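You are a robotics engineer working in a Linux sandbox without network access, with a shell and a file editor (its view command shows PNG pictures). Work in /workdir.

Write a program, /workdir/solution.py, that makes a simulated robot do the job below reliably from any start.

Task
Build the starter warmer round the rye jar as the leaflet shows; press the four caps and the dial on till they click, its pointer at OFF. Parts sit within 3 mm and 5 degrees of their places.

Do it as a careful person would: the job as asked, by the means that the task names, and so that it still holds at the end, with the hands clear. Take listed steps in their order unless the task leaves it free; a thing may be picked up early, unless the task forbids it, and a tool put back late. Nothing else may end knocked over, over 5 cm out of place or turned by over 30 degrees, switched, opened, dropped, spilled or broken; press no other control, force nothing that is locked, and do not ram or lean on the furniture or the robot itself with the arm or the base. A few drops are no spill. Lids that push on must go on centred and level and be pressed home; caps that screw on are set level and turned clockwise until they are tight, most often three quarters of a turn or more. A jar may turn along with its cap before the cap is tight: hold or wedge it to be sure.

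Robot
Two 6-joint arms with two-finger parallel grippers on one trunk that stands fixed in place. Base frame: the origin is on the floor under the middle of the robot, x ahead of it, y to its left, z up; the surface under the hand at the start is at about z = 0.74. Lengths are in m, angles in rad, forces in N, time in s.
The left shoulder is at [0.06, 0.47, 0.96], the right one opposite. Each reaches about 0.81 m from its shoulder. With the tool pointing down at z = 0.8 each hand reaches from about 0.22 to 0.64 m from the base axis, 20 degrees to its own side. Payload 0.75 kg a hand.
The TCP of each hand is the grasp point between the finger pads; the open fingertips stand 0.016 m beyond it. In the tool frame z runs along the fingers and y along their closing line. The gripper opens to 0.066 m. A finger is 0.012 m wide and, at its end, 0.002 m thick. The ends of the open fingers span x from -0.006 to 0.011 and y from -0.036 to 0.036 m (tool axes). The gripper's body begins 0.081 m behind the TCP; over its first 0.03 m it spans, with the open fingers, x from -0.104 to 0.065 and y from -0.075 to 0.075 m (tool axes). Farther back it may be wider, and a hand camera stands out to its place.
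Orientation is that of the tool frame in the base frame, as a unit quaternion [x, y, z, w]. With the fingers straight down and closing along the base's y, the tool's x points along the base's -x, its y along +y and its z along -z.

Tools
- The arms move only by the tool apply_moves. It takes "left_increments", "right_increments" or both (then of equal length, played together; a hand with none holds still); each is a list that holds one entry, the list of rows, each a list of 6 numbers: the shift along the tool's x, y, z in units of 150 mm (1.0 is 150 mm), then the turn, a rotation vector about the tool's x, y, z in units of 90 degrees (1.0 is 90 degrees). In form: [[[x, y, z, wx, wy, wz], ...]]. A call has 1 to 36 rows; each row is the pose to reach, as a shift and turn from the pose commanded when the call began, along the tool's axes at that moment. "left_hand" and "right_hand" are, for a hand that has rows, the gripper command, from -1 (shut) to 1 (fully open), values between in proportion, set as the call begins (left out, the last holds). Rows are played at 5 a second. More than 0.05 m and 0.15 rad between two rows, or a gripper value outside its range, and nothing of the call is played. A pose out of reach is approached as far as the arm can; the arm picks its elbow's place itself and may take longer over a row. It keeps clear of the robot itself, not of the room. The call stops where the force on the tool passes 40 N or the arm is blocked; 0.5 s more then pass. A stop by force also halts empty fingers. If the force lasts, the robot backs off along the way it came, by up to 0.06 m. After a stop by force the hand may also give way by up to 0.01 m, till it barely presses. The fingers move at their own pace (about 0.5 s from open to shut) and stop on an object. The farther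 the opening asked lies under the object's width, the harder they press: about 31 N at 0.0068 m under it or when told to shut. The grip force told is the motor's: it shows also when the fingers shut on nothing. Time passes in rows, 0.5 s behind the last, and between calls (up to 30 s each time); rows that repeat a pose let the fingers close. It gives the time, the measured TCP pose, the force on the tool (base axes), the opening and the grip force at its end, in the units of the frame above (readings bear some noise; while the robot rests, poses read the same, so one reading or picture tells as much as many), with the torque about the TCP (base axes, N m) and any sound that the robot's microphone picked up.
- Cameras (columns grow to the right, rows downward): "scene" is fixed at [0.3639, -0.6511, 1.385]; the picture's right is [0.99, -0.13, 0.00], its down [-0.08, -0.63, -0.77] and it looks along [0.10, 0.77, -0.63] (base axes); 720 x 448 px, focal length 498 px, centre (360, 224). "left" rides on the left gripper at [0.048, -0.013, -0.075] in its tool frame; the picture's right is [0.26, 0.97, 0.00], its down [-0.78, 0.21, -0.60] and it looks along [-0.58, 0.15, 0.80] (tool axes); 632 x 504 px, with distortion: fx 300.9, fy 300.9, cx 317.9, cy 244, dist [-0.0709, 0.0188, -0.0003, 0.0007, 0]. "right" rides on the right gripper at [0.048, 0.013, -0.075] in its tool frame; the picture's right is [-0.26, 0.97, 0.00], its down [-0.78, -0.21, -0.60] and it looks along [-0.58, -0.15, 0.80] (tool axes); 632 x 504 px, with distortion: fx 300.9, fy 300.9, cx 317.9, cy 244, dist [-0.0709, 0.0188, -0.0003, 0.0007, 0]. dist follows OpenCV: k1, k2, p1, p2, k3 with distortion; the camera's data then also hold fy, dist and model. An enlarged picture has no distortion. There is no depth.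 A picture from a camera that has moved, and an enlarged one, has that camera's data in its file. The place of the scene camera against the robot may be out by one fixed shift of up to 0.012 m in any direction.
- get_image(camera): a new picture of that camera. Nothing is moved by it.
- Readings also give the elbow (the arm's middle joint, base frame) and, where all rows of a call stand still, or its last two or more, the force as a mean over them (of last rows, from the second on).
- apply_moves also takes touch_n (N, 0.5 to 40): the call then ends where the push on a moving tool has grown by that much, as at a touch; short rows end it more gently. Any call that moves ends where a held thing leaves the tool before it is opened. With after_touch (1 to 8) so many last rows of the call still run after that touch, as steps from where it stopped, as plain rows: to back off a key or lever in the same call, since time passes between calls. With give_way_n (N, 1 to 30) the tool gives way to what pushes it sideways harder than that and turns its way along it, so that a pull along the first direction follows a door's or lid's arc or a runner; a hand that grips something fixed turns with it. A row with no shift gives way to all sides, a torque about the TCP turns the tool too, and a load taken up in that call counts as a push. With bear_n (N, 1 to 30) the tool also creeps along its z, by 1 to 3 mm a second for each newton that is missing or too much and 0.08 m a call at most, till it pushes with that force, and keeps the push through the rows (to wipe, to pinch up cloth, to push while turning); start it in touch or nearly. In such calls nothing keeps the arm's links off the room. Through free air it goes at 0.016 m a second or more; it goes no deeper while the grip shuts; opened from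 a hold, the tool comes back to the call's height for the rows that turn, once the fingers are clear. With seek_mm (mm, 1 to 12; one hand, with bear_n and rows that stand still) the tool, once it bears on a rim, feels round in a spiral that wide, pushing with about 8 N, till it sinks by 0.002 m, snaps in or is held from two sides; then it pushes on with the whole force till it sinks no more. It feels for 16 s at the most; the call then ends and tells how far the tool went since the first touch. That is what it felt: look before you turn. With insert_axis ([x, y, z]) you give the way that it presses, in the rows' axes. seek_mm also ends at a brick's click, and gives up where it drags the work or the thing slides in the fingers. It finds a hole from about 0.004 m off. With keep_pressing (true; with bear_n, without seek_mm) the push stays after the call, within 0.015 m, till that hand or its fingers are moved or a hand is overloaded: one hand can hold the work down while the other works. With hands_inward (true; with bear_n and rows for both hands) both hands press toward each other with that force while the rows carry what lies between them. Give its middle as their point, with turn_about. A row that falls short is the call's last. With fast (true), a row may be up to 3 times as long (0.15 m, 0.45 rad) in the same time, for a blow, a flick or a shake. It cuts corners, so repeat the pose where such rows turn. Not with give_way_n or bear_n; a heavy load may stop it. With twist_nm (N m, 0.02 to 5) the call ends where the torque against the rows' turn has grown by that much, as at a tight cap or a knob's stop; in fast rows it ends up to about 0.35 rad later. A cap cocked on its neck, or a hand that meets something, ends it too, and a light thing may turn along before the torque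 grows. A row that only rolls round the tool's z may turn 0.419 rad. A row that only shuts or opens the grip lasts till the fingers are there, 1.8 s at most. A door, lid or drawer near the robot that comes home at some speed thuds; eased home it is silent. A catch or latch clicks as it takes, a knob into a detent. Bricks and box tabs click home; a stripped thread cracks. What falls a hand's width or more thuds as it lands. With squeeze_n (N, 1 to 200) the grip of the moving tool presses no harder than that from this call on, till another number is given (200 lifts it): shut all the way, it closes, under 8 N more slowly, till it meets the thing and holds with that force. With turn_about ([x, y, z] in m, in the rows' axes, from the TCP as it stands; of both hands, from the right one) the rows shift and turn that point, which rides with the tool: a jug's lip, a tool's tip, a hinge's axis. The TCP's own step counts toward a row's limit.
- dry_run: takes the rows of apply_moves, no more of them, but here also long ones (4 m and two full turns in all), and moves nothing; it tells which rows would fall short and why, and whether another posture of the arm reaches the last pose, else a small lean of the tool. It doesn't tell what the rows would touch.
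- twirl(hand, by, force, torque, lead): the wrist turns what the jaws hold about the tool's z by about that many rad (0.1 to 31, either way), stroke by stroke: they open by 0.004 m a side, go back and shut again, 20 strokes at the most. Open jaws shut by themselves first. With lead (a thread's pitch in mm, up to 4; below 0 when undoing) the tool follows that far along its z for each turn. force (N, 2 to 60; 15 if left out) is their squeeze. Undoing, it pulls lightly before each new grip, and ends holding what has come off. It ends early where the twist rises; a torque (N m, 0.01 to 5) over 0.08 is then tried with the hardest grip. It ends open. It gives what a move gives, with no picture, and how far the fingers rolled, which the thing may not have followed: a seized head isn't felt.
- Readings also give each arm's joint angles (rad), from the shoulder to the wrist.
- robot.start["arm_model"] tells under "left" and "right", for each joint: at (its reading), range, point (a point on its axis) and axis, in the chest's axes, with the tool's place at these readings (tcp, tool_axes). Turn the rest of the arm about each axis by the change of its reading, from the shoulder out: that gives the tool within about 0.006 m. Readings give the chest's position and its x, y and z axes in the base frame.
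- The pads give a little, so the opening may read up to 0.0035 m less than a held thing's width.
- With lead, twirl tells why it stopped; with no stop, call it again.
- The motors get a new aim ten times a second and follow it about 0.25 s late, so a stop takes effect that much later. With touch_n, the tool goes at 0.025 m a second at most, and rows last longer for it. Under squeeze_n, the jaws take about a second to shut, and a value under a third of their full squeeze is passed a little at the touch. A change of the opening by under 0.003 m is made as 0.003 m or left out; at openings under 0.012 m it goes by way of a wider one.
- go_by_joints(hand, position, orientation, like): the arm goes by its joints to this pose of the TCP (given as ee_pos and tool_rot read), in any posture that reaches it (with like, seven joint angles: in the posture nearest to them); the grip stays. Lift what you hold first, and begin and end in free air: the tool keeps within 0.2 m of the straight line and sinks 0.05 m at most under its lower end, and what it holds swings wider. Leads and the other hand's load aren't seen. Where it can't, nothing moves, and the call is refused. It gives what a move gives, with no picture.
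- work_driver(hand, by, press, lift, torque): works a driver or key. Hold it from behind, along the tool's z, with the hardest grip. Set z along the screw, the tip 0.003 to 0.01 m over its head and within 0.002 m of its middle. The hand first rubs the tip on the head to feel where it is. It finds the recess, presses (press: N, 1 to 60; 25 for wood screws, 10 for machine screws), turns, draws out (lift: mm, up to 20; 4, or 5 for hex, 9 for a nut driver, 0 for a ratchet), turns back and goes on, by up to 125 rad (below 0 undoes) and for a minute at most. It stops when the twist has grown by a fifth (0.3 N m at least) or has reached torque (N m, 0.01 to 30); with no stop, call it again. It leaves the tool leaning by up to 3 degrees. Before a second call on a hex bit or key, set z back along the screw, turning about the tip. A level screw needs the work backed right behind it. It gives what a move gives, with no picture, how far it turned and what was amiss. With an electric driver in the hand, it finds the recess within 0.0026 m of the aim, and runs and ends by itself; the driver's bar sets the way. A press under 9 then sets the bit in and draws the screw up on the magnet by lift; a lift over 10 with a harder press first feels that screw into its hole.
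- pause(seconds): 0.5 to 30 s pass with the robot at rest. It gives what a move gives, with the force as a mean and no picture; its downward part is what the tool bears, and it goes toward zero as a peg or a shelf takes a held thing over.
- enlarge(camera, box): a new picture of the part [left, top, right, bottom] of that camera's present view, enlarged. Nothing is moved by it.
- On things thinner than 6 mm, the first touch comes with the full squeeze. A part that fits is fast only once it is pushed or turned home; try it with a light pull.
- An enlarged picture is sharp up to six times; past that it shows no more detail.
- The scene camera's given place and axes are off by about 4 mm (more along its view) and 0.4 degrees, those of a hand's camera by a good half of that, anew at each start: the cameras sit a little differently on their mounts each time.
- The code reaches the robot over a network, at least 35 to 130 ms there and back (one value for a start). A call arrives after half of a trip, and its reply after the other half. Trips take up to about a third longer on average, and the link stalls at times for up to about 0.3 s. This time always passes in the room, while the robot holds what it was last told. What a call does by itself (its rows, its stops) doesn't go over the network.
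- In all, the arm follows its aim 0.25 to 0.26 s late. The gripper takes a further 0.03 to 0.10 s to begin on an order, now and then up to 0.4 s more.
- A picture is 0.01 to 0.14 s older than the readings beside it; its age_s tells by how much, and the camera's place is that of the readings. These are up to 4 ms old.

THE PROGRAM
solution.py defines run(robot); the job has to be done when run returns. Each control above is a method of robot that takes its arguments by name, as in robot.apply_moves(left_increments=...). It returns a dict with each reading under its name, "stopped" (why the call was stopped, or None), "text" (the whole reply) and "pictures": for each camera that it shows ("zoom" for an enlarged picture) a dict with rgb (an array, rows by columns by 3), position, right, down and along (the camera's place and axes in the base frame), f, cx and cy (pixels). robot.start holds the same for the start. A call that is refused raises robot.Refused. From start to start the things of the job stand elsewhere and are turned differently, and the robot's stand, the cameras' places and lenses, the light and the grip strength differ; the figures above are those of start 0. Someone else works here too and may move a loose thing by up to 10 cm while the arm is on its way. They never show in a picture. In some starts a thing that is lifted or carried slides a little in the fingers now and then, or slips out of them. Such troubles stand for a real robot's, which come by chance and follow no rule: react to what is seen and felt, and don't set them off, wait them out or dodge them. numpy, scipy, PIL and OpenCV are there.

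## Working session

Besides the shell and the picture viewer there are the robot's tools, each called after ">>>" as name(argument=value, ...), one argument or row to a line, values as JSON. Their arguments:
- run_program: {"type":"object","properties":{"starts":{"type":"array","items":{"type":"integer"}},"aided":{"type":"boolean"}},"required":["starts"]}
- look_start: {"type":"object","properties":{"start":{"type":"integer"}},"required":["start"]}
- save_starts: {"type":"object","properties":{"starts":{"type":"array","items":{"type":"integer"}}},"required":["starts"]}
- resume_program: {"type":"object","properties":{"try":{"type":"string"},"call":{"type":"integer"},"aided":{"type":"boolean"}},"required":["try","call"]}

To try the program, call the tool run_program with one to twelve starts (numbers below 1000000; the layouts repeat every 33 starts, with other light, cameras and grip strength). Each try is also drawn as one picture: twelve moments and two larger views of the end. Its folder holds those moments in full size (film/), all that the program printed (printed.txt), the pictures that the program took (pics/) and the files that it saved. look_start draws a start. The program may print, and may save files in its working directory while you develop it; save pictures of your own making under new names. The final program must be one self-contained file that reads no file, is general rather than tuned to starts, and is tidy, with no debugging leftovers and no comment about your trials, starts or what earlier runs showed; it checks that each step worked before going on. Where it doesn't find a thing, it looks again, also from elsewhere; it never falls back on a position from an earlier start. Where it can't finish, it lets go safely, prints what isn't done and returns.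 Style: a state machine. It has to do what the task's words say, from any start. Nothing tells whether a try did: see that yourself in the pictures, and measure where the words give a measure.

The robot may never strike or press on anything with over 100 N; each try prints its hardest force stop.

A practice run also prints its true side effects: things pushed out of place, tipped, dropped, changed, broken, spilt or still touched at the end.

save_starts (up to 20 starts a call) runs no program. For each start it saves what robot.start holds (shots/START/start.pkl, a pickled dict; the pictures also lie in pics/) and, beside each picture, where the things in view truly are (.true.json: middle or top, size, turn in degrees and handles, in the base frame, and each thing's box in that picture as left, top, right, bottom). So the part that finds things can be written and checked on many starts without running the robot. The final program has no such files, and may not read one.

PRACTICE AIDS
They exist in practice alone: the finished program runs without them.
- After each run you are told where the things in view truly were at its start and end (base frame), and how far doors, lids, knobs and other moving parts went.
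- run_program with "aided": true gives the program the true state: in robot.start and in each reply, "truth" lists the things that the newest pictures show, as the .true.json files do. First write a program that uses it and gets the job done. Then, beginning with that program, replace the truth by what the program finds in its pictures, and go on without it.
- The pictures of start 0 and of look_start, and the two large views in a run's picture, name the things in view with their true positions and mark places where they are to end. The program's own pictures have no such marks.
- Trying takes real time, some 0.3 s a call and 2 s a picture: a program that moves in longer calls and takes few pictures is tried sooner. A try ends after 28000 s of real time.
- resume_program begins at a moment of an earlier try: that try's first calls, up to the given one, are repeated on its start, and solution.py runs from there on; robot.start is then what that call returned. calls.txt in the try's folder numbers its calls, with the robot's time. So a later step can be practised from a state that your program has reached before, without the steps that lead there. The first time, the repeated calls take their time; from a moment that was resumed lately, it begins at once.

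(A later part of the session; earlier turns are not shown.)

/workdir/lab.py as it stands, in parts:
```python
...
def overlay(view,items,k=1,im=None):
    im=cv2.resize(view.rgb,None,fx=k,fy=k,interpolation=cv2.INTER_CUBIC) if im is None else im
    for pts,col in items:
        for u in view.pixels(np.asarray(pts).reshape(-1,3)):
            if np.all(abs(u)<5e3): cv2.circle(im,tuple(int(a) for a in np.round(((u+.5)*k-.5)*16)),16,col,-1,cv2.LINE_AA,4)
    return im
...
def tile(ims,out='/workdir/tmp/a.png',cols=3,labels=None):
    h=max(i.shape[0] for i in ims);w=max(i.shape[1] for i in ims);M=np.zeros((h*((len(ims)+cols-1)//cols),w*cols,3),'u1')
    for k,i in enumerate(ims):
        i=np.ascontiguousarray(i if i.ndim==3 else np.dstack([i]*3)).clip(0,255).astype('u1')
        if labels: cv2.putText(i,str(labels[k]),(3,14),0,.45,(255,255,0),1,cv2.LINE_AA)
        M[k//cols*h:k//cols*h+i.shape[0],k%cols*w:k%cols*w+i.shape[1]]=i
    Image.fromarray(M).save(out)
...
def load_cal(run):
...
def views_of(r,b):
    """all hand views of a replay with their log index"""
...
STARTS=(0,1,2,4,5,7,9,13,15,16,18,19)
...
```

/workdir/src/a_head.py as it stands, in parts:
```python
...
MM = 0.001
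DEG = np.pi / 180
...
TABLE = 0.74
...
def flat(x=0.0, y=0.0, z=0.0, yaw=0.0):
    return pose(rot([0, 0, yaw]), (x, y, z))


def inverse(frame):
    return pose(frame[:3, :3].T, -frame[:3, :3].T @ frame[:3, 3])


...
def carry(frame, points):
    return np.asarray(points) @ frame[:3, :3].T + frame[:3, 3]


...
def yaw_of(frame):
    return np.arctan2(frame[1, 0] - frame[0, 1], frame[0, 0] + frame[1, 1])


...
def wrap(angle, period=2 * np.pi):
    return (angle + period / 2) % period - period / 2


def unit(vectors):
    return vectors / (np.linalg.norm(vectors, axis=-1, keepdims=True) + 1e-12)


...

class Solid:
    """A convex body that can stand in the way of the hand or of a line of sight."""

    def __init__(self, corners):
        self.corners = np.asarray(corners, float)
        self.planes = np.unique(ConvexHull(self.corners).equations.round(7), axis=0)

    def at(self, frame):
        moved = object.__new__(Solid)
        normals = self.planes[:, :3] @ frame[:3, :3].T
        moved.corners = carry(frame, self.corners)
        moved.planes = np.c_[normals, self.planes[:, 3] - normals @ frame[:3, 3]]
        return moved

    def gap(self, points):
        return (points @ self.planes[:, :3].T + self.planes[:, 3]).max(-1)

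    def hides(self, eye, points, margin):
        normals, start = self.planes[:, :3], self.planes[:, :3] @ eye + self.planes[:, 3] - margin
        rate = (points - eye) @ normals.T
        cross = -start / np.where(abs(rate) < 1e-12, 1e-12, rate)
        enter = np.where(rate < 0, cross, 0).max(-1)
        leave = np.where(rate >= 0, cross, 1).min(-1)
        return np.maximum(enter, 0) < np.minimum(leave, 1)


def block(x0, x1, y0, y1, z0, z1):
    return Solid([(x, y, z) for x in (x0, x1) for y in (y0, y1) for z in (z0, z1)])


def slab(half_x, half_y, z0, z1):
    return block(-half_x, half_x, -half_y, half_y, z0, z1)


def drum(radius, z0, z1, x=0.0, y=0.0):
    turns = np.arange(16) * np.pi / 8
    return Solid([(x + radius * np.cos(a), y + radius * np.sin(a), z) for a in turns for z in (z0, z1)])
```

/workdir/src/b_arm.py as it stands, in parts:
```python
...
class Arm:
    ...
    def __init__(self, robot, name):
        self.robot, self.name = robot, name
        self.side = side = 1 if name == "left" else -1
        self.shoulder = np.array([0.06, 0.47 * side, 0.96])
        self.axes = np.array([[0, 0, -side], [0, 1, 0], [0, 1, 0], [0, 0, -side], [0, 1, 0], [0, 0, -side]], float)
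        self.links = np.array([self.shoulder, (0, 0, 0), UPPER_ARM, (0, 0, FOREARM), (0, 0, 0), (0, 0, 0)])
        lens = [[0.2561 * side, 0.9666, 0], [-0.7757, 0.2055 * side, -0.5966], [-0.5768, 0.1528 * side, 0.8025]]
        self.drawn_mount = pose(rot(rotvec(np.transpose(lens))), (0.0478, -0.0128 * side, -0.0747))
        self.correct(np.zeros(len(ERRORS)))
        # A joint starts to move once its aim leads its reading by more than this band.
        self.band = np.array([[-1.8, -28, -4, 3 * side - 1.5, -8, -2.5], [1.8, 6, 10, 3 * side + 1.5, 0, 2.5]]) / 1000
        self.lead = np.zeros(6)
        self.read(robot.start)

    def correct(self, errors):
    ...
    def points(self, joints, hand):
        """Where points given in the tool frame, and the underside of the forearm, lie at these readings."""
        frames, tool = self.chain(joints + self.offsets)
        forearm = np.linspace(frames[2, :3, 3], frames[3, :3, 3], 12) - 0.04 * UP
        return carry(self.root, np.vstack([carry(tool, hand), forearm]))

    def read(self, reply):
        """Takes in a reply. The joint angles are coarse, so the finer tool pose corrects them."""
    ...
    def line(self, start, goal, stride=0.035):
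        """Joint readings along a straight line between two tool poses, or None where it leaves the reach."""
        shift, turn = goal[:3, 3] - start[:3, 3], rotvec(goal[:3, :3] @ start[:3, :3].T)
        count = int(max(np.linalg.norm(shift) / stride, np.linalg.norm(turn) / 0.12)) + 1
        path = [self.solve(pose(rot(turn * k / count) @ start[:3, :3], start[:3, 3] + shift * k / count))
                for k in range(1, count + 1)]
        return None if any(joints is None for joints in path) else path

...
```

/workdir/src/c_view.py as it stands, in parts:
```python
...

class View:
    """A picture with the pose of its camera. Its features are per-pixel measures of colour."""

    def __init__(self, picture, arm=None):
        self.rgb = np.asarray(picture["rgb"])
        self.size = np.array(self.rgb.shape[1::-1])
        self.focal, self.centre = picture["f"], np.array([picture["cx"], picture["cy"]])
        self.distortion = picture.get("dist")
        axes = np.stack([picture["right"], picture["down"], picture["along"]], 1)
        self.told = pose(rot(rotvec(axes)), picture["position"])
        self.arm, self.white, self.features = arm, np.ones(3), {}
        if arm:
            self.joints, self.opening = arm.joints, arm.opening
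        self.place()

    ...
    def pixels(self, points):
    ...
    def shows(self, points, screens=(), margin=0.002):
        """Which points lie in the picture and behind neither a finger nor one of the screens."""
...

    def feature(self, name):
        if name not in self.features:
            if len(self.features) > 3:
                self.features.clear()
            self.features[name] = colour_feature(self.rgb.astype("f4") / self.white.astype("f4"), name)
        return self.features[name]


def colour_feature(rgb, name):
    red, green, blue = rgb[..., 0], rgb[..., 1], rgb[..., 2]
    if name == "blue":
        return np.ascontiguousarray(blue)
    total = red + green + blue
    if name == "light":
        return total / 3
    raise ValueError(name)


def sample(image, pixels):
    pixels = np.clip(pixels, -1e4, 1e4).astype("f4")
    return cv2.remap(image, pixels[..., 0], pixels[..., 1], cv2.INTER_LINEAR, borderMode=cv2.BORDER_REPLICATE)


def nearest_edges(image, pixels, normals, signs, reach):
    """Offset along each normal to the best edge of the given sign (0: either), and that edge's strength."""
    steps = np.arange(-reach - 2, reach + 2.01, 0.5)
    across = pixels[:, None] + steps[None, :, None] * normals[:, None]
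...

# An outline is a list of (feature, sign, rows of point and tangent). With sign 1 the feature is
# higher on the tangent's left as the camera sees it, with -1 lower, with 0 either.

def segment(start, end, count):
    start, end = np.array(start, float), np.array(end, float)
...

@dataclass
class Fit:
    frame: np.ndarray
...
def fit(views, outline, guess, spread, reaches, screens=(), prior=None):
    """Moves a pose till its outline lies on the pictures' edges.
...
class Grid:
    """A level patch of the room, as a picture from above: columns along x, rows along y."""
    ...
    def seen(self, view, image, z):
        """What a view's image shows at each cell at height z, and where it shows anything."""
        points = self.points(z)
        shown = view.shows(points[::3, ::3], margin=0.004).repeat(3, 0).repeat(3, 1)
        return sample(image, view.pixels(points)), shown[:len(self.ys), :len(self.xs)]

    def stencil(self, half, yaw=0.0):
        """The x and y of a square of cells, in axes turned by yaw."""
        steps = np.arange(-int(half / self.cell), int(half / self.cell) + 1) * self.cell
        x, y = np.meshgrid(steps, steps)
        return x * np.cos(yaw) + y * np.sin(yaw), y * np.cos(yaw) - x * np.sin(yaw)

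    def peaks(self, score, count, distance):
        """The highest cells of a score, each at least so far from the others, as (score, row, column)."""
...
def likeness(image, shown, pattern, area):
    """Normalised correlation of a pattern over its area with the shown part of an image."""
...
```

View /workdir/tmp/a.png

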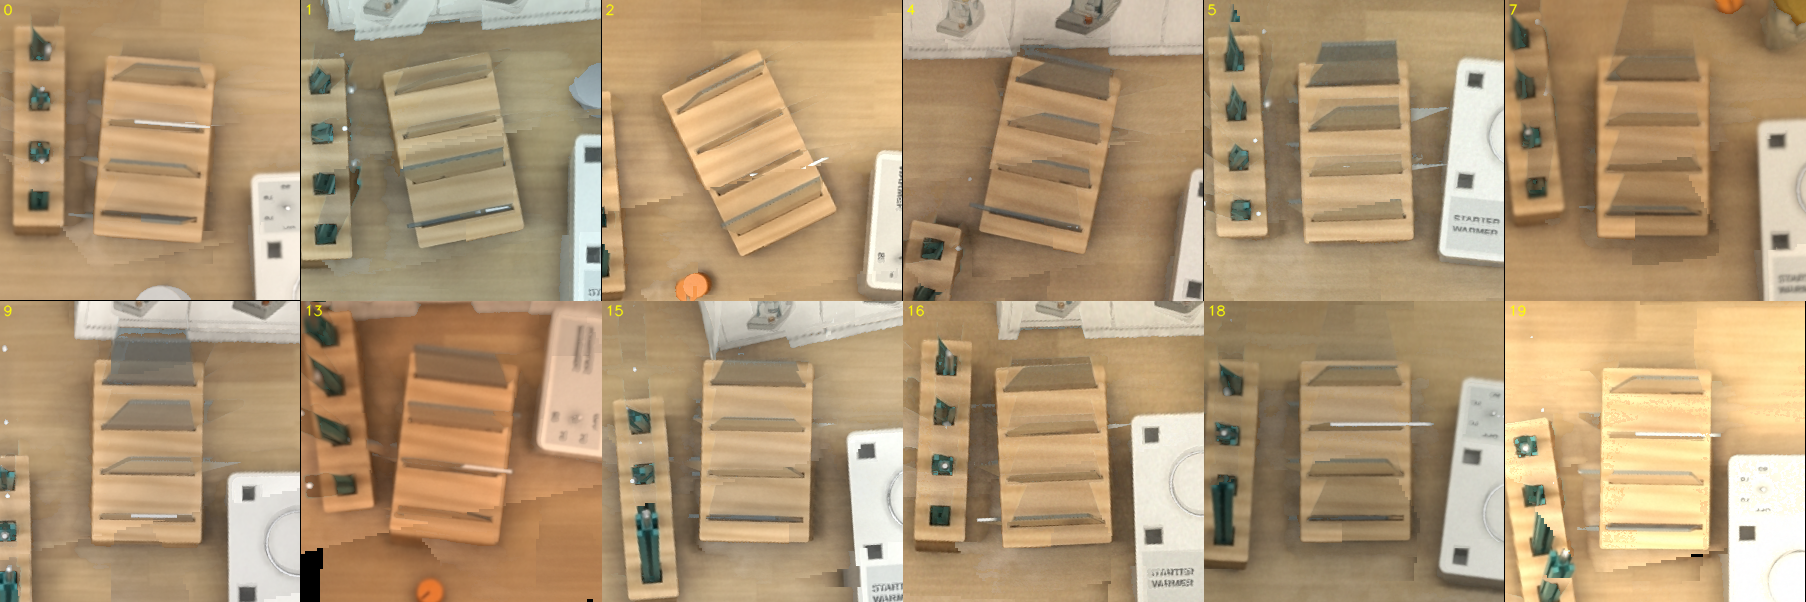

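```bash
cd /workdir && python3 - <<'E'
import re
s=open('src/a_head.py').read()
s=s[:s.index('class Solid:')]+'''class Solid:
    """A convex body that can stand in the way of the hand or of a line of sight."""

    def __init__(self, corners):
        self.corners = np.asarray(corners, float)
        self.planes = np.unique(ConvexHull(self.corners).equations.round(7), axis=0)

    def at(self, frame):
        moved = object.__new__(Solid)
        normals = self.planes[:, :3] @ frame[:3, :3].T
        moved.corners = carry(frame, self.corners)
        moved.planes = np.c_[normals, self.planes[:, 3] - normals @ frame[:3, 3]]
        return moved

    def gap(self, points):
        return (points @ self.planes[:, :3].T + self.planes[:, 3]).max(-1)

    def hides(self, eye, points, margin):
        normals, start = self.planes[:, :3], self.planes[:, :3] @ eye + self.planes[:, 3] - margin
        rate = (points - eye) @ normals.T
        cross = -start / np.where(abs(rate) < 1e-12, 1e-12, rate)
        enter = np.where(rate < 0, cross, 0).max(-1)
        leave = np.where(rate >= 0, cross, 1).min(-1)
        return np.maximum(enter, 0) < np.minimum(leave, 1)


class Shape:
    """A convex body as a camera sees it against its background."""

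    def __init__(self, corners):
        hull = ConvexHull(corners)
        pairs = np.array([(face, other, *np.delete(hull.simplices[face], k)) for face, others in enumerate(hull.neighbors)
                          for k, other in enumerate(others) if other > face])
        self.planes, self.ends, self.middle = hull.equations[pairs[:, :2]], corners[pairs[:, 2:]], corners.mean(0)

    def silhouette(self, eye, spacing=0.002):
        """Rows of point and tangent along the rim, with the body on the left."""
        facing = self.planes @ np.r_[eye, 1] > 0
        ends = self.ends[facing[:, 0] != facing[:, 1]]
        backward = (np.cross(ends[:, 1] - ends[:, 0], self.middle - ends[:, 0]) * (eye - ends[:, 0])).sum(1) < 0
        ends[backward] = ends[backward, ::-1]
        return np.vstack([np.zeros((0, 6))] + [segment(a, b, max(1, round(np.linalg.norm(b - a) / spacing))) for a, b in ends])


def block(x0, x1, y0, y1, z0, z1):
    return Solid([(x, y, z) for x in (x0, x1) for y in (y0, y1) for z in (z0, z1)])


def slab(half_x, half_y, z0, z1):
    return block(-half_x, half_x, -half_y, half_y, z0, z1)


def lathe(*profile, facets=48):
    """The corners of a round body, from pairs of radius and height."""
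    return np.vstack([arc(radius, z, facets)[:, :3] for radius, z in profile])


def drum(radius, z0, z1):
    return Solid(lathe((radius, z0), (radius, z1), facets=16))


def segment(start, end, count):
    """Rows of point and tangent along a line."""
    start, end = np.array(start, float), np.array(end, float)
    shares = (np.arange(count)[:, None] + 0.5) / count
    return np.c_[start + shares * (end - start), np.tile(unit(end - start), (count, 1))]


def rectangle(x0, x1, y0, y1, z, trim, spacing):
    """Rows along the sides of a level rectangle without its corners, anticlockwise from above."""
    sides = (((x0 + trim, y0), (x1 - trim, y0)), ((x1, y0 + trim), (x1, y1 - trim)),
             ((x1 - trim, y1), (x0 + trim, y1)), ((x0, y1 - trim), (x0, y0 + trim)))
    return np.vstack([segment((*a, z), (*b, z), max(2, round(np.hypot(*np.subtract(a, b)) / spacing)))
                      for a, b in sides])


def square(half, z, trim, spacing, x=0.0, y=0.0):
    return rectangle(x - half, x + half, y - half, y + half, z, trim, spacing)


def arc(radius, z, count=48, x=0.0, y=0.0):
    """Rows round a level circle, anticlockwise from above."""
    turns = 2 * np.pi * (np.arange(count) + 0.5) / count
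    cos, sin = np.cos(turns), np.sin(turns)
    return np.c_[x + radius * cos, y + radius * sin, np.full(count, z), -sin, cos, np.zeros(count)]
'''
open('src/a_head.py','w').write(s)

s=open('src/c_view.py').read()
s=s[:s.index('# An outline is a list')]+'''# An outline is a list of (feature, sign, rows of point and tangent). With sign 1 the feature is
# higher on the tangent's left as the camera sees it, with -1 lower, with 0 either.

'''+s[s.index('@dataclass\nclass Fit'):]
s=s.replace('''        self.arm, self.white, self.features = arm, np.ones(3), {}
''','''        self.arm, self.features = arm, {}
''')
s=s[:s.index('    def feature(self, name):')]+'''    def feature(self, name):
        if name not in self.features:
            if len(self.features) > 2:
                self.features.clear()
            wood = self.arm.wood if self.arm else WOOD
            self.features[name] = colour_feature(self.rgb * (WOOD / wood).astype("f4"), name)
        return self.features[name]

    def mask(self, colour):
        """Where the picture shows one of the colours, from 0 to 1."""
        logs = np.log(cv2.GaussianBlur(self.rgb.astype("f4"), (0, 0), 0.8) + 3) - np.log(self.arm.wood + 3).astype("f4")
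        logs[..., ::2] -= logs[..., 1:2]
        low, high = np.array(COLOURS[colour], "f4").T
        return np.clip(np.minimum(logs - low, high - logs).min(-1) / 0.04 + 0.5, 0, 1)


def colour_feature(rgb, name):
    red, green, blue = cv2.split(rgb)
    if name == "teal":
        return 150 * np.log((green + 25) / (red + 25))
    if name == "gold":
        return 150 * np.log((green + 25) / (blue + 25))
    return {"red": red, "blue": blue}[name]


'''+s[s.index('def sample(image'):]
s=s.replace('''class View:
''','''WOOD = np.array([180.0, 151.0, 114.0])
# Ranges of the logarithms of red to green, of green, and of blue to green, all against the table's wood.
COLOURS = {"wood": ((-0.07, 0.08), (-0.5, 0.5), (-0.11, 0.11)),
           "white": ((-0.28, -0.07), (0.15, 2), (0.14, 0.42)),
           "steel": ((-0.28, -0.08), (-0.3, 0.5), (0.16, 0.42)),
           "black": ((-0.3, 0.1), (-4, -0.33), (0.05, 0.5)),
           "teal": ((-4, -0.3), (-4, 0.35), (0.02, 0.45)),
           "gold": ((-0.16, 0.22), (-0.9, 1), (-4, -0.28)),
           "orange": ((0.2, 4), (-1.2, 0.5), (-4, 0.05))}


class View:
''')
open('src/c_view.py','w').write(s)
s=open('src/b_arm.py').read()
s=s.replace("        self.lead = np.zeros(6)\n","        self.lead = np.zeros(6)\n        self.wood = WOOD  # how this arm's camera shows the table\n")
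open('src/b_arm.py','w').write(s)
E
cat > src/d_parts.py <<'E'


# ---------------------------------------------------------------- the things on the table

BASE_TOP = 0.772
RACK_TOP = 0.766
RACK_FLOOR = 0.746
CORNERS = 0.05 * np.array([(1, 1), (-1, 1), (-1, -1), (1, -1)])
QUARTER = np.pi / 2


class Thing:
    """Something on the table. Its frame lies in the middle of its foot, unless its kind says otherwise."""
    period = 0.0  # the turn after which it looks the same; 0 for a round thing
    floor = TABLE  # the height of its frame where it waits
    levels = (0.0,)  # the heights in its frame at which its pattern is seen
    least = 0.55  # the likeness to its pattern that a find must have

    def __init__(self, frame):
        self.frame = frame

    def bodies(self):
        return [solid.at(self.frame) for solid in self.solids]

    @classmethod
    def yaws(cls):
        return np.arange(0, cls.period, 5 * DEG) if cls.period else np.zeros(1)

    @classmethod
    def mosaic(cls, views, grid):
        """How much of the thing's colour the views show at each cell, and which cells they show."""
        total, count = 0, 0
        for view in views:
            mask = view.mask(cls.colour)
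            images, shown = zip(*[grid.seen(view, mask, cls.floor + level) for level in cls.levels])
            total, count = total + np.min(images, 0) * np.all(shown, 0), count + np.all(shown, 0)
        return total / np.maximum(count, 1), count > 0

    @classmethod
    def pattern(cls, x, y):
        """How it looks from above, and the area that this pattern covers."""
        return 1.0 * (np.hypot(x, y) < cls.radius), 1.0 * (np.hypot(x, y) < cls.radius + 0.01)

    @classmethod
    def turned(cls, frame, views):
        """Settles the turn of a find whose pattern does not tell it."""
        return frame


class Leaflet(Thing):
    """Its frame lies in the middle of its front edge."""
    name, colour, radius, period = "leaflet", "white", 0.21, 2 * np.pi
    solids = [Solid([(x, y, z) for x, z in ((0, 0), (0.15, 0.28), (0.3, 0)) for y in (-0.215, 0.215)])]

    @classmethod
    def yaws(cls):
        return np.arange(-30, 31, 2) * DEG

    @classmethod
    def pattern(cls, x, y):
        return 1.0 * (x > 0) * (abs(y) < 0.203), 1.0 * (abs(x) < 0.025) * (abs(y) < 0.23)

    @staticmethod
    def outline(eye):
        return [("blue", 1, segment((0, 0.19, 0), (0, -0.19, 0), 60))]


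class Base(Thing):
    """Its frame lies in the middle of the ring, on the top face, with the dial's panel toward -y."""
    name, radius, period, floor = "base", 0.145, 2 * np.pi, BASE_TOP
    solids = [block(-0.068, 0.068, -0.125, 0.068, TABLE - BASE_TOP, 0)]

    @classmethod
    def mosaic(cls, views, grid):
        return brightest(views, grid, "blue", cls.floor)

    @classmethod
    def pattern(cls, x, y):
        socket = (abs(abs(x) - 0.05) < 0.0095) & (abs(abs(y) - 0.05) < 0.0095)
        panel = (abs(x) < 0.062) & (abs(y + 0.093) < 0.027)
        beyond = np.maximum(abs(x) - 0.068, abs(y + 0.0285) - 0.0965)
        return (beyond < 0) * (1 - 0.9 * socket - 0.25 * panel), 1.0 * (beyond < 0.015)

    @staticmethod
    def outline(eye):
        return [("blue", 1, rectangle(-0.068, 0.068, -0.125, 0.068, 0, 0.01, 0.005)),
                ("blue", -1, rectangle(-0.0618, 0.0618, -0.12, -0.0663, 0, 0.003, 0.006)),
                ("blue", -1, np.vstack([square(0.0095, 0, 0.002, 0.004, x, y) for x, y in CORNERS]))]


class PaneRack(Thing):
    name, radius, period, levels = "pane rack", 0.106, np.pi, (RACK_TOP - TABLE,)
    least = 0.4
    solids = [slab(0.055, 0.09, 0, RACK_TOP - TABLE)]
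    slots = 0.045 * (np.arange(4) - 1.5)

    @classmethod
    def mosaic(cls, views, grid):
        return brightest(views, grid, "red", RACK_TOP, most=1.35 * WOOD[0])

    @classmethod
    def pattern(cls, x, y):
        slot = (abs(x) < 0.046) & (abs(y[..., None] - cls.slots).min(-1) < 0.004)
        beyond = np.maximum(abs(x) - 0.055, abs(y) - 0.09)
        return (beyond < 0) * (1 - 1.2 * slot), 1.0 * (beyond < 0.008)

    @classmethod
    def outline(cls, eye):
        z = RACK_TOP - TABLE
        return [("red", 1, rectangle(-0.0545, 0.0545, -0.0895, 0.0895, z, 0.004, 0.005)),
                ("red", -1, np.vstack([rectangle(-0.047, 0.047, y - 0.003, y + 0.003, z, 0.001, 0.008) for y in cls.slots]))]


class PostRack(Thing):
    name = "post rack"
    solids = [slab(0.1, 0.024, 0, RACK_TOP - TABLE)]


class Dial(Thing):
    """Its pointer lies along x."""
    name, colour, radius, height = "dial", "orange", 0.013, 0.0175
    levels = (0.004, 0.016)
    solids = [drum(radius, 0, height)]
    shape = Shape(lathe((radius, 0), (radius, height - MM), (radius - MM, height)))

    @classmethod
    def outline(cls, eye):
        pointer = rectangle(0.002, 0.0125, -0.001, 0.001, cls.height, 0.001, 0.0008)
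        return [("teal", -1, cls.shape.silhouette(eye)), ("red", -1, pointer[abs(pointer[:, 3]) > 0.5])]

    @classmethod
    def turned(cls, frame, views):
        rings = carry(frame, [arc(radius, cls.height, 90)[:, :3] for radius in (0.005, 0.007, 0.009, 0.0105)])
        light = sum(np.where(view.shows(rings), sample(view.feature("red"), view.pixels(rings)), 255) for view in views)
        return frame @ flat(yaw=(light.sum(0).argmin() + 0.5) * 4 * DEG)


class Plate(Thing):
    name, colour, radius, height = "heat plate", "steel", 0.029, 0.012
    levels = (height,)
    solids = [drum(radius, 0, height)]

    @classmethod
    def outline(cls, eye):
        return [("blue", 1, arc(cls.radius - MM, cls.height, 72))]


class Jar(Thing):
    name, colour, radius, height = "jar", "gold", 0.027, 0.076
    levels = (0.066, 0.075)
    solids = [drum(radius, 0, height)]
    shape = Shape(lathe((0.026, 0.063), (0.026, height - MM), (0.025, height)))

    @classmethod
    def outline(cls, eye):
        return [("gold", 1, cls.shape.silhouette(eye))]


class Post(Thing):
    name, colour, radius, period, floor = "post", "teal", 0.009, QUARTER, RACK_FLOOR
    height, pin = 0.118, 0.134
    levels = (0.03, 0.05, 0.07, 0.09, 0.11)
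    solids = [slab(0.008, 0.008, 0, height), drum(0.003, height, pin)]
    shape = Shape(solids[0].corners)

    @classmethod
    def yaws(cls):
        return np.zeros(1)

    @classmethod
    def outline(cls, eye):
        rows = cls.shape.silhouette(eye, 0.0016)
        upright = abs(rows[:, 5]) > 0.5
        return [("teal", 1, np.vstack([rows[upright][::2], rows[~upright & (abs(rows[:, :2]).min(1) > 0.0042)]]))]


class Pane(Thing):
    """Its face lies along x and z."""
    name, period, floor, height = "pane", np.pi, RACK_FLOOR, 0.096
    solids = [slab(0.0455, 0.0015, 0, height)]
    shape = Shape(np.array([(sign * x, y, z) for x, z in ((0.0425, 0), (0.0455, 0.003), (0.0455, 0.093), (0.0425, 0.096))
                            for sign in (-1, 1) for y in (-0.0015, 0.0015)]))

    @classmethod
    def outline(cls, eye):
        return [("red", -1, cls.shape.silhouette(eye, 0.003))]


class Frame(Thing):
    name, colour, radius, height, period = "top frame", "white", 0.087, 0.008, QUARTER
    levels = (height,)
    solids = [block(0.038, 0.061, -0.061, 0.061, 0, 0.008).at(flat(yaw=k * QUARTER)) for k in range(4)]

    @classmethod
    def pattern(cls, x, y):
        out = np.maximum(abs(x), abs(y))
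        return 1.0 * (out > 0.038) * (out < 0.061), 1.0 * (out < 0.07)

    @classmethod
    def outline(cls, eye):
        return [("blue", 1, square(0.0606, cls.height, 0.008, 0.004)),
                ("blue", -1, np.vstack([square(0.0384, cls.height, 0.003, 0.004)]
                                       + [arc(0.0038, cls.height, 10, x, y) for x, y in CORNERS]))]


class Cap(Thing):
    name, colour, radius, height = "cap", "black", 0.009, 0.013
    levels = (0.002, 0.012)
    solids = [drum(radius, 0, height)]
    shape = Shape(lathe((radius, 0), (radius, height - 1.5 * MM), (radius - 1.5 * MM, height)))

    @classmethod
    def outline(cls, eye):
        return [("red", -1, cls.shape.silhouette(eye))]


class Lid(Thing):
    name, colour, radius, height, period = "lid", "teal", 0.057, 0.03, QUARTER
    levels = (0.012,)
    solids = [slab(0.043, 0.043, 0, 0.012), drum(0.01, 0.012, height)]
    shape = Shape(np.vstack([arc(0.012, z, 32, x, y)[:, :3] for x, y in 0.62 * CORNERS for z in (0.008, 0.012)]))

    @classmethod
    def pattern(cls, x, y):
        beyond = np.hypot(np.maximum(abs(x) - 0.031, 0), np.maximum(abs(y) - 0.031, 0)) - 0.012
        return 1.0 * (beyond < 0), 1.0 * (beyond < 0.012)

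    @classmethod
    def outline(cls, eye):
        return [("teal", 1, cls.shape.silhouette(eye, 0.003))]


def brightest(views, grid, feature, z, most=np.inf):
    """The brightest that any of the views shows at each cell, and which cells they show."""
    images, shown = zip(*[grid.seen(view, cv2.GaussianBlur(view.feature(feature), (0, 0), view.focal / 400), z)
                          for view in views])
    return np.minimum(np.max(np.multiply(images, shown), 0), most), np.any(shown, 0)


def candidates(kind, views, area, count, others=()):
    """The places in an area (x from, to, y from, to) that look most like a kind of thing, off the other solids."""
    grid = Grid(*area, np.clip(kind.radius / 40, 0.0015, 0.004))
    image, shown = kind.mosaic(views, grid)
    yaws = kind.yaws()
    scores = np.array([likeness(image, shown, *kind.pattern(*grid.stencil(kind.radius + 0.025, yaw))) for yaw in yaws])
    best = scores.max(0)
    for solid in others:
        best[grid.covered(solid)] = 0
    return [(score, flat(grid.xs[column], grid.ys[row], kind.floor, yaws[scores[:, row, column].argmax()]))
            for score, row, column in grid.peaks(best, count, kind.radius * 1.5) if score > kind.least]
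E
python3 - <<'E'
s=open('/workdir/src/c_view.py').read()
s=s.replace('''    def stencil(self, half''','''    def cells(self, points):
        return np.round((points[..., :2] - (self.xs[0], self.ys[0])) / self.cell).astype(int)

    def covered(self, solid):
        """The cells that lie under a solid."""
        mask = np.zeros((len(self.ys), len(self.xs)), "u1")
        return cv2.fillConvexPoly(mask, cv2.convexHull(self.cells(solid.corners).astype("i4")), 1) > 0

    def stencil(self, half''')
open('/workdir/src/c_view.py','w').write(s)
E
cat > exp/t_find.py <<'E'
exec(open('/workdir/lab.py').read())
NAMES={Plate:'heat plate',Jar:'rye starter jar',Post:'corner post',Frame:'top frame',Lid:'warmer lid',Cap:'post cap'}
def setwood(b,V):
    g=Grid(.3,.64,-.3,.33,.005)
    for a in b.arms:
        a.wood=np.median(np.vstack([im[sh] for im,sh in [g.seen(v,v.rgb.astype('f4'),TABLE) for v in V if v.arm is a]]),0)
if __name__=='__main__':
  for n in STARTS:
    r,b,c=load_cal(f'009_start{n}');V=[v for v in views_of(r,b) if c['tags'].get(v.index)=='survey'];setwood(b,V)
    others=Base(b.base).bodies();out=f'{n}:';t0=time.time()
    for kind,cnt in((Leaflet,1),(PaneRack,1),(Post,4),(Frame,1),(Lid,1),(Jar,1),(Plate,1),(Dial,1),(Cap,4)):
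        kind.least=.2
        C=candidates(kind,V,(.2,.84,-.5,.56),cnt+1,others)
        if kind in NAMES: T=np.array([t['centre'] for t in c['truth'] if t['name']==NAMES[kind]])
        elif kind is PaneRack: T=np.array([np.mean([t['centre'] for t in c['truth'] if t['name']=='warmer pane'],0)])
        else: T=None
        e=[np.linalg.norm(T[:,:2]-f[:2,3],axis=1).min()*1e3 for s,f in C[:cnt]] if T is not None else [0]
        out+=' %s %.2f/%.2f e%.0f'%(kind.name[:5],C[min(cnt,len(C))-1][0],C[cnt][0] if len(C)>cnt else 0,sorted(e)[min(len(e),len(T) if T is not None else 1)-1])
        for s,f in C[:cnt]: others+=kind(f).bodies()
    print(out,'%.1fs'%(time.time()-t0))
E
python3 exp/t_find.py
```

```text
0: leafl 0.88/0.50 e0 pane  0.73/0.42 e6 post 0.63/0.51 e427 top f 0.91/0.38 e6 lid 0.95/0.40 e7 jar 0.95/0.00 e5 heat  0.96/0.68 e4 dial 0.95/0.00 e0 cap 0.91/0.63 e4 12.2s
1: leafl 0.82/0.57 e0 pane  0.65/0.37 e4 post 0.75/0.52 e5 top f 0.93/0.67 e3 lid 0.95/0.47 e4 jar 0.94/0.00 e3 heat  0.93/0.52 e4 dial 0.94/0.00 e0 cap 0.89/0.72 e3 12.3s
2: leafl 0.87/0.64 e0 pane  0.66/0.42 e2 post 0.53/0.47 e6 top f 0.91/0.42 e3 lid 0.95/0.43 e5 jar 0.95/0.00 e2 heat  0.94/0.68 e2 dial 0.92/0.00 e0 cap 0.89/0.60 e2 11.7s
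4: leafl 0.79/0.55 e0 pane  0.68/0.33 e4 post 0.70/0.64 e8 top f 0.93/0.57 e4 lid 0.97/0.42 e6 jar 0.96/0.00 e6 heat  0.95/0.53 e3 dial 0.95/0.00 e0 cap 0.91/0.78 e4 11.3s
5: leafl 0.88/0.58 e0 pane  0.55/0.34 e4 post 0.70/0.48 e5 top f 0.91/0.39 e5 lid 0.93/0.45 e7 jar 0.94/0.00 e5 heat  0.95/0.71 e2 dial 0.94/0.00 e0 cap 0.85/0.68 e2 11.1s
7: leafl 0.83/0.67 e0 pane  0.63/0.43 e5 post 0.73/0.50 e6 top f 0.93/0.43 e6 lid 0.95/0.42 e4 jar 0.93/0.00 e4 heat  0.95/0.69 e5 dial 0.95/0.00 e0 cap 0.91/0.71 e7 11.1s
9: leafl 0.85/0.67 e0 pane  0.50/0.43 e4 post 0.69/0.52 e537 top f 0.92/0.46 e3 lid 0.95/0.39 e2 jar 0.96/0.00 e3 heat  0.96/0.69 e0 dial 0.95/0.00 e0 cap 0.92/0.70 e4 11.0s
13: leafl 0.61/0.60 e0 pane  0.66/0.41 e5 post 0.56/0.51 e673 top f 0.94/0.39 e3 lid 0.96/0.44 e1 jar 0.89/0.00 e2 heat  0.95/0.57 e4 dial 0.93/0.00 e0 cap 0.91/0.64 e4 11.2s
15: leafl 0.79/0.52 e0 pane  0.64/0.43 e3 post 0.49/0.48 e647 top f 0.94/0.63 e4 lid 0.95/0.36 e4 jar 0.85/0.00 e2 heat  0.95/0.63 e5 dial 0.92/0.00 e0 cap 0.90/0.65 e5 10.9s
16: leafl 0.77/0.53 e0 pane  0.62/0.42 e2 post 0.65/0.50 e7 top f 0.90/0.41 e3 lid 0.95/0.41 e5 jar 0.95/0.00 e5 heat  0.95/0.71 e3 dial 0.82/0.00 e0 cap 0.88/0.73 e3 10.8s
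18: leafl 0.84/0.56 e0 pane  0.64/0.39 e3 post 0.48/0.46 e620 top f 0.91/0.38 e2 lid 0.97/0.44 e2 jar 0.93/0.00 e4 heat  0.96/0.74 e1 dial 0.95/0.00 e0 cap 0.90/0.58 e1 10.6s
19: leafl 0.84/0.60 e0 pane  0.64/0.42 e9 post 0.71/0.50 e11 top f 0.93/0.37 e8 lid 0.95/0.32 e10 jar 0.95/0.23 e7 heat  0.95/0.77 e8 dial 0.73/0.00 e0 cap 0.84/0.61 e7 10.9s
```

```bash
cd /workdir && cat > exp/t_fit.py <<'E'
__name__='x'
exec(open('/workdir/exp/t_find.py').read())
NAMES[Pane]='warmer pane';K={v:k for k,v in NAMES.items()}
from collections import defaultdict
R=defaultdict(list);ims=[];rng=np.random.default_rng(0)
for n in STARTS:
    r,b,c=load_cal(f'009_start{n}');A=views_of(r,b);setwood(b,[v for v in A if c['tags'].get(v.index)=='survey']);seen=set()
    things=[(t,K[t['name']](flat(*t['centre'][:2],K[t['name']].floor,t['yaw']*DEG))) for t in c['truth'] if t['name'] in K]
    rows=[]
    for v in A:
        t=c['tags'].get(v.index)
        if not isinstance(t,dict) or t['name'] not in K: continue
        kind=K[t['name']];T=flat(*t['centre'][:2],kind.floor,t['yaw']*DEG)
        scr=[(s,.001) for u,o in things if u['centre']!=t['centre'] and type(o) is not Pane for s in o.bodies()]
        f=fit([v],kind.outline,T,[.01,.01,.005,.005,.005,.1 if kind.period else 1e-4],np.array([8,5,3,2,1,.6])*MM,scr)
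        rows.append((kind.name,np.r_[(f.frame[:3,3]-T[:3,3])*1e3,wrap(yaw_of(f.frame)-yaw_of(T))/DEG,f.support,f.count]))
        if n in(0,13,19) and kind not in seen:
            seen.add(kind);pts=np.vstack([o[2][:,:3] for o in kind.outline(carry(inverse(f.frame),v.eye))])
            ims.append((n,kind.name,cv2.resize(overlay(v,[(carry(f.frame,pts),(255,0,255))]),(395,315),interpolation=cv2.INTER_AREA)))
    for k,e in rows:R[k].append(e)
for k,e in R.items():
    e=np.array(e);print('%-10s'%k,len(e),'med',np.median(e,0).round(2),'sd',e.std(0).round(2),'min sup %.2f'%e[:,4].min())
ims.sort(key=lambda a:(a[1],a[0]))
tile([i[2] for i in ims if i[0]!=0 or i[1] in('pane','post')],cols=4)
E
python3 exp/t_fit.py
```

```text
heat plate 24 med [ 0.79 -0.7  -3.24  0.    1.   72.  ] sd [3.23 2.02 0.5  0.   0.   0.  ] min sup 1.00
post       36 med [ 3.7  -1.72 -5.18 -0.66  0.71 64.  ] sd [ 2.93  2.73  4.41  7.28  0.16 14.15] min sup 0.07
pane       36 med [ 1.49 -0.69 -0.78 -0.04  0.65 79.5 ] sd [ 2.63  1.91  4.23  1.25  0.18 21.51] min sup 0.09
jar        24 med [-0.96 -1.18  0.54 -0.    0.79 85.  ] sd [ 2.98  2.73  1.05  0.    0.1  11.06] min sup 0.58
top frame  24 med [ -0.06  -1.07  -0.12  -0.16   0.71 153.  ] sd [3.22 2.21 0.43 0.42 0.04 9.01] min sup 0.63
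lid        24 med [  0.4   -0.32  -4.58  -0.04   0.94 107.5 ] sd [3.34 2.73 0.79 0.43 0.06 6.4 ] min sup 0.79
cap        44 med [ 0.5  -0.17 -1.74  0.    0.97 58.  ] sd [3.17 1.75 0.64 0.   0.11 6.63] min sup 0.23
```

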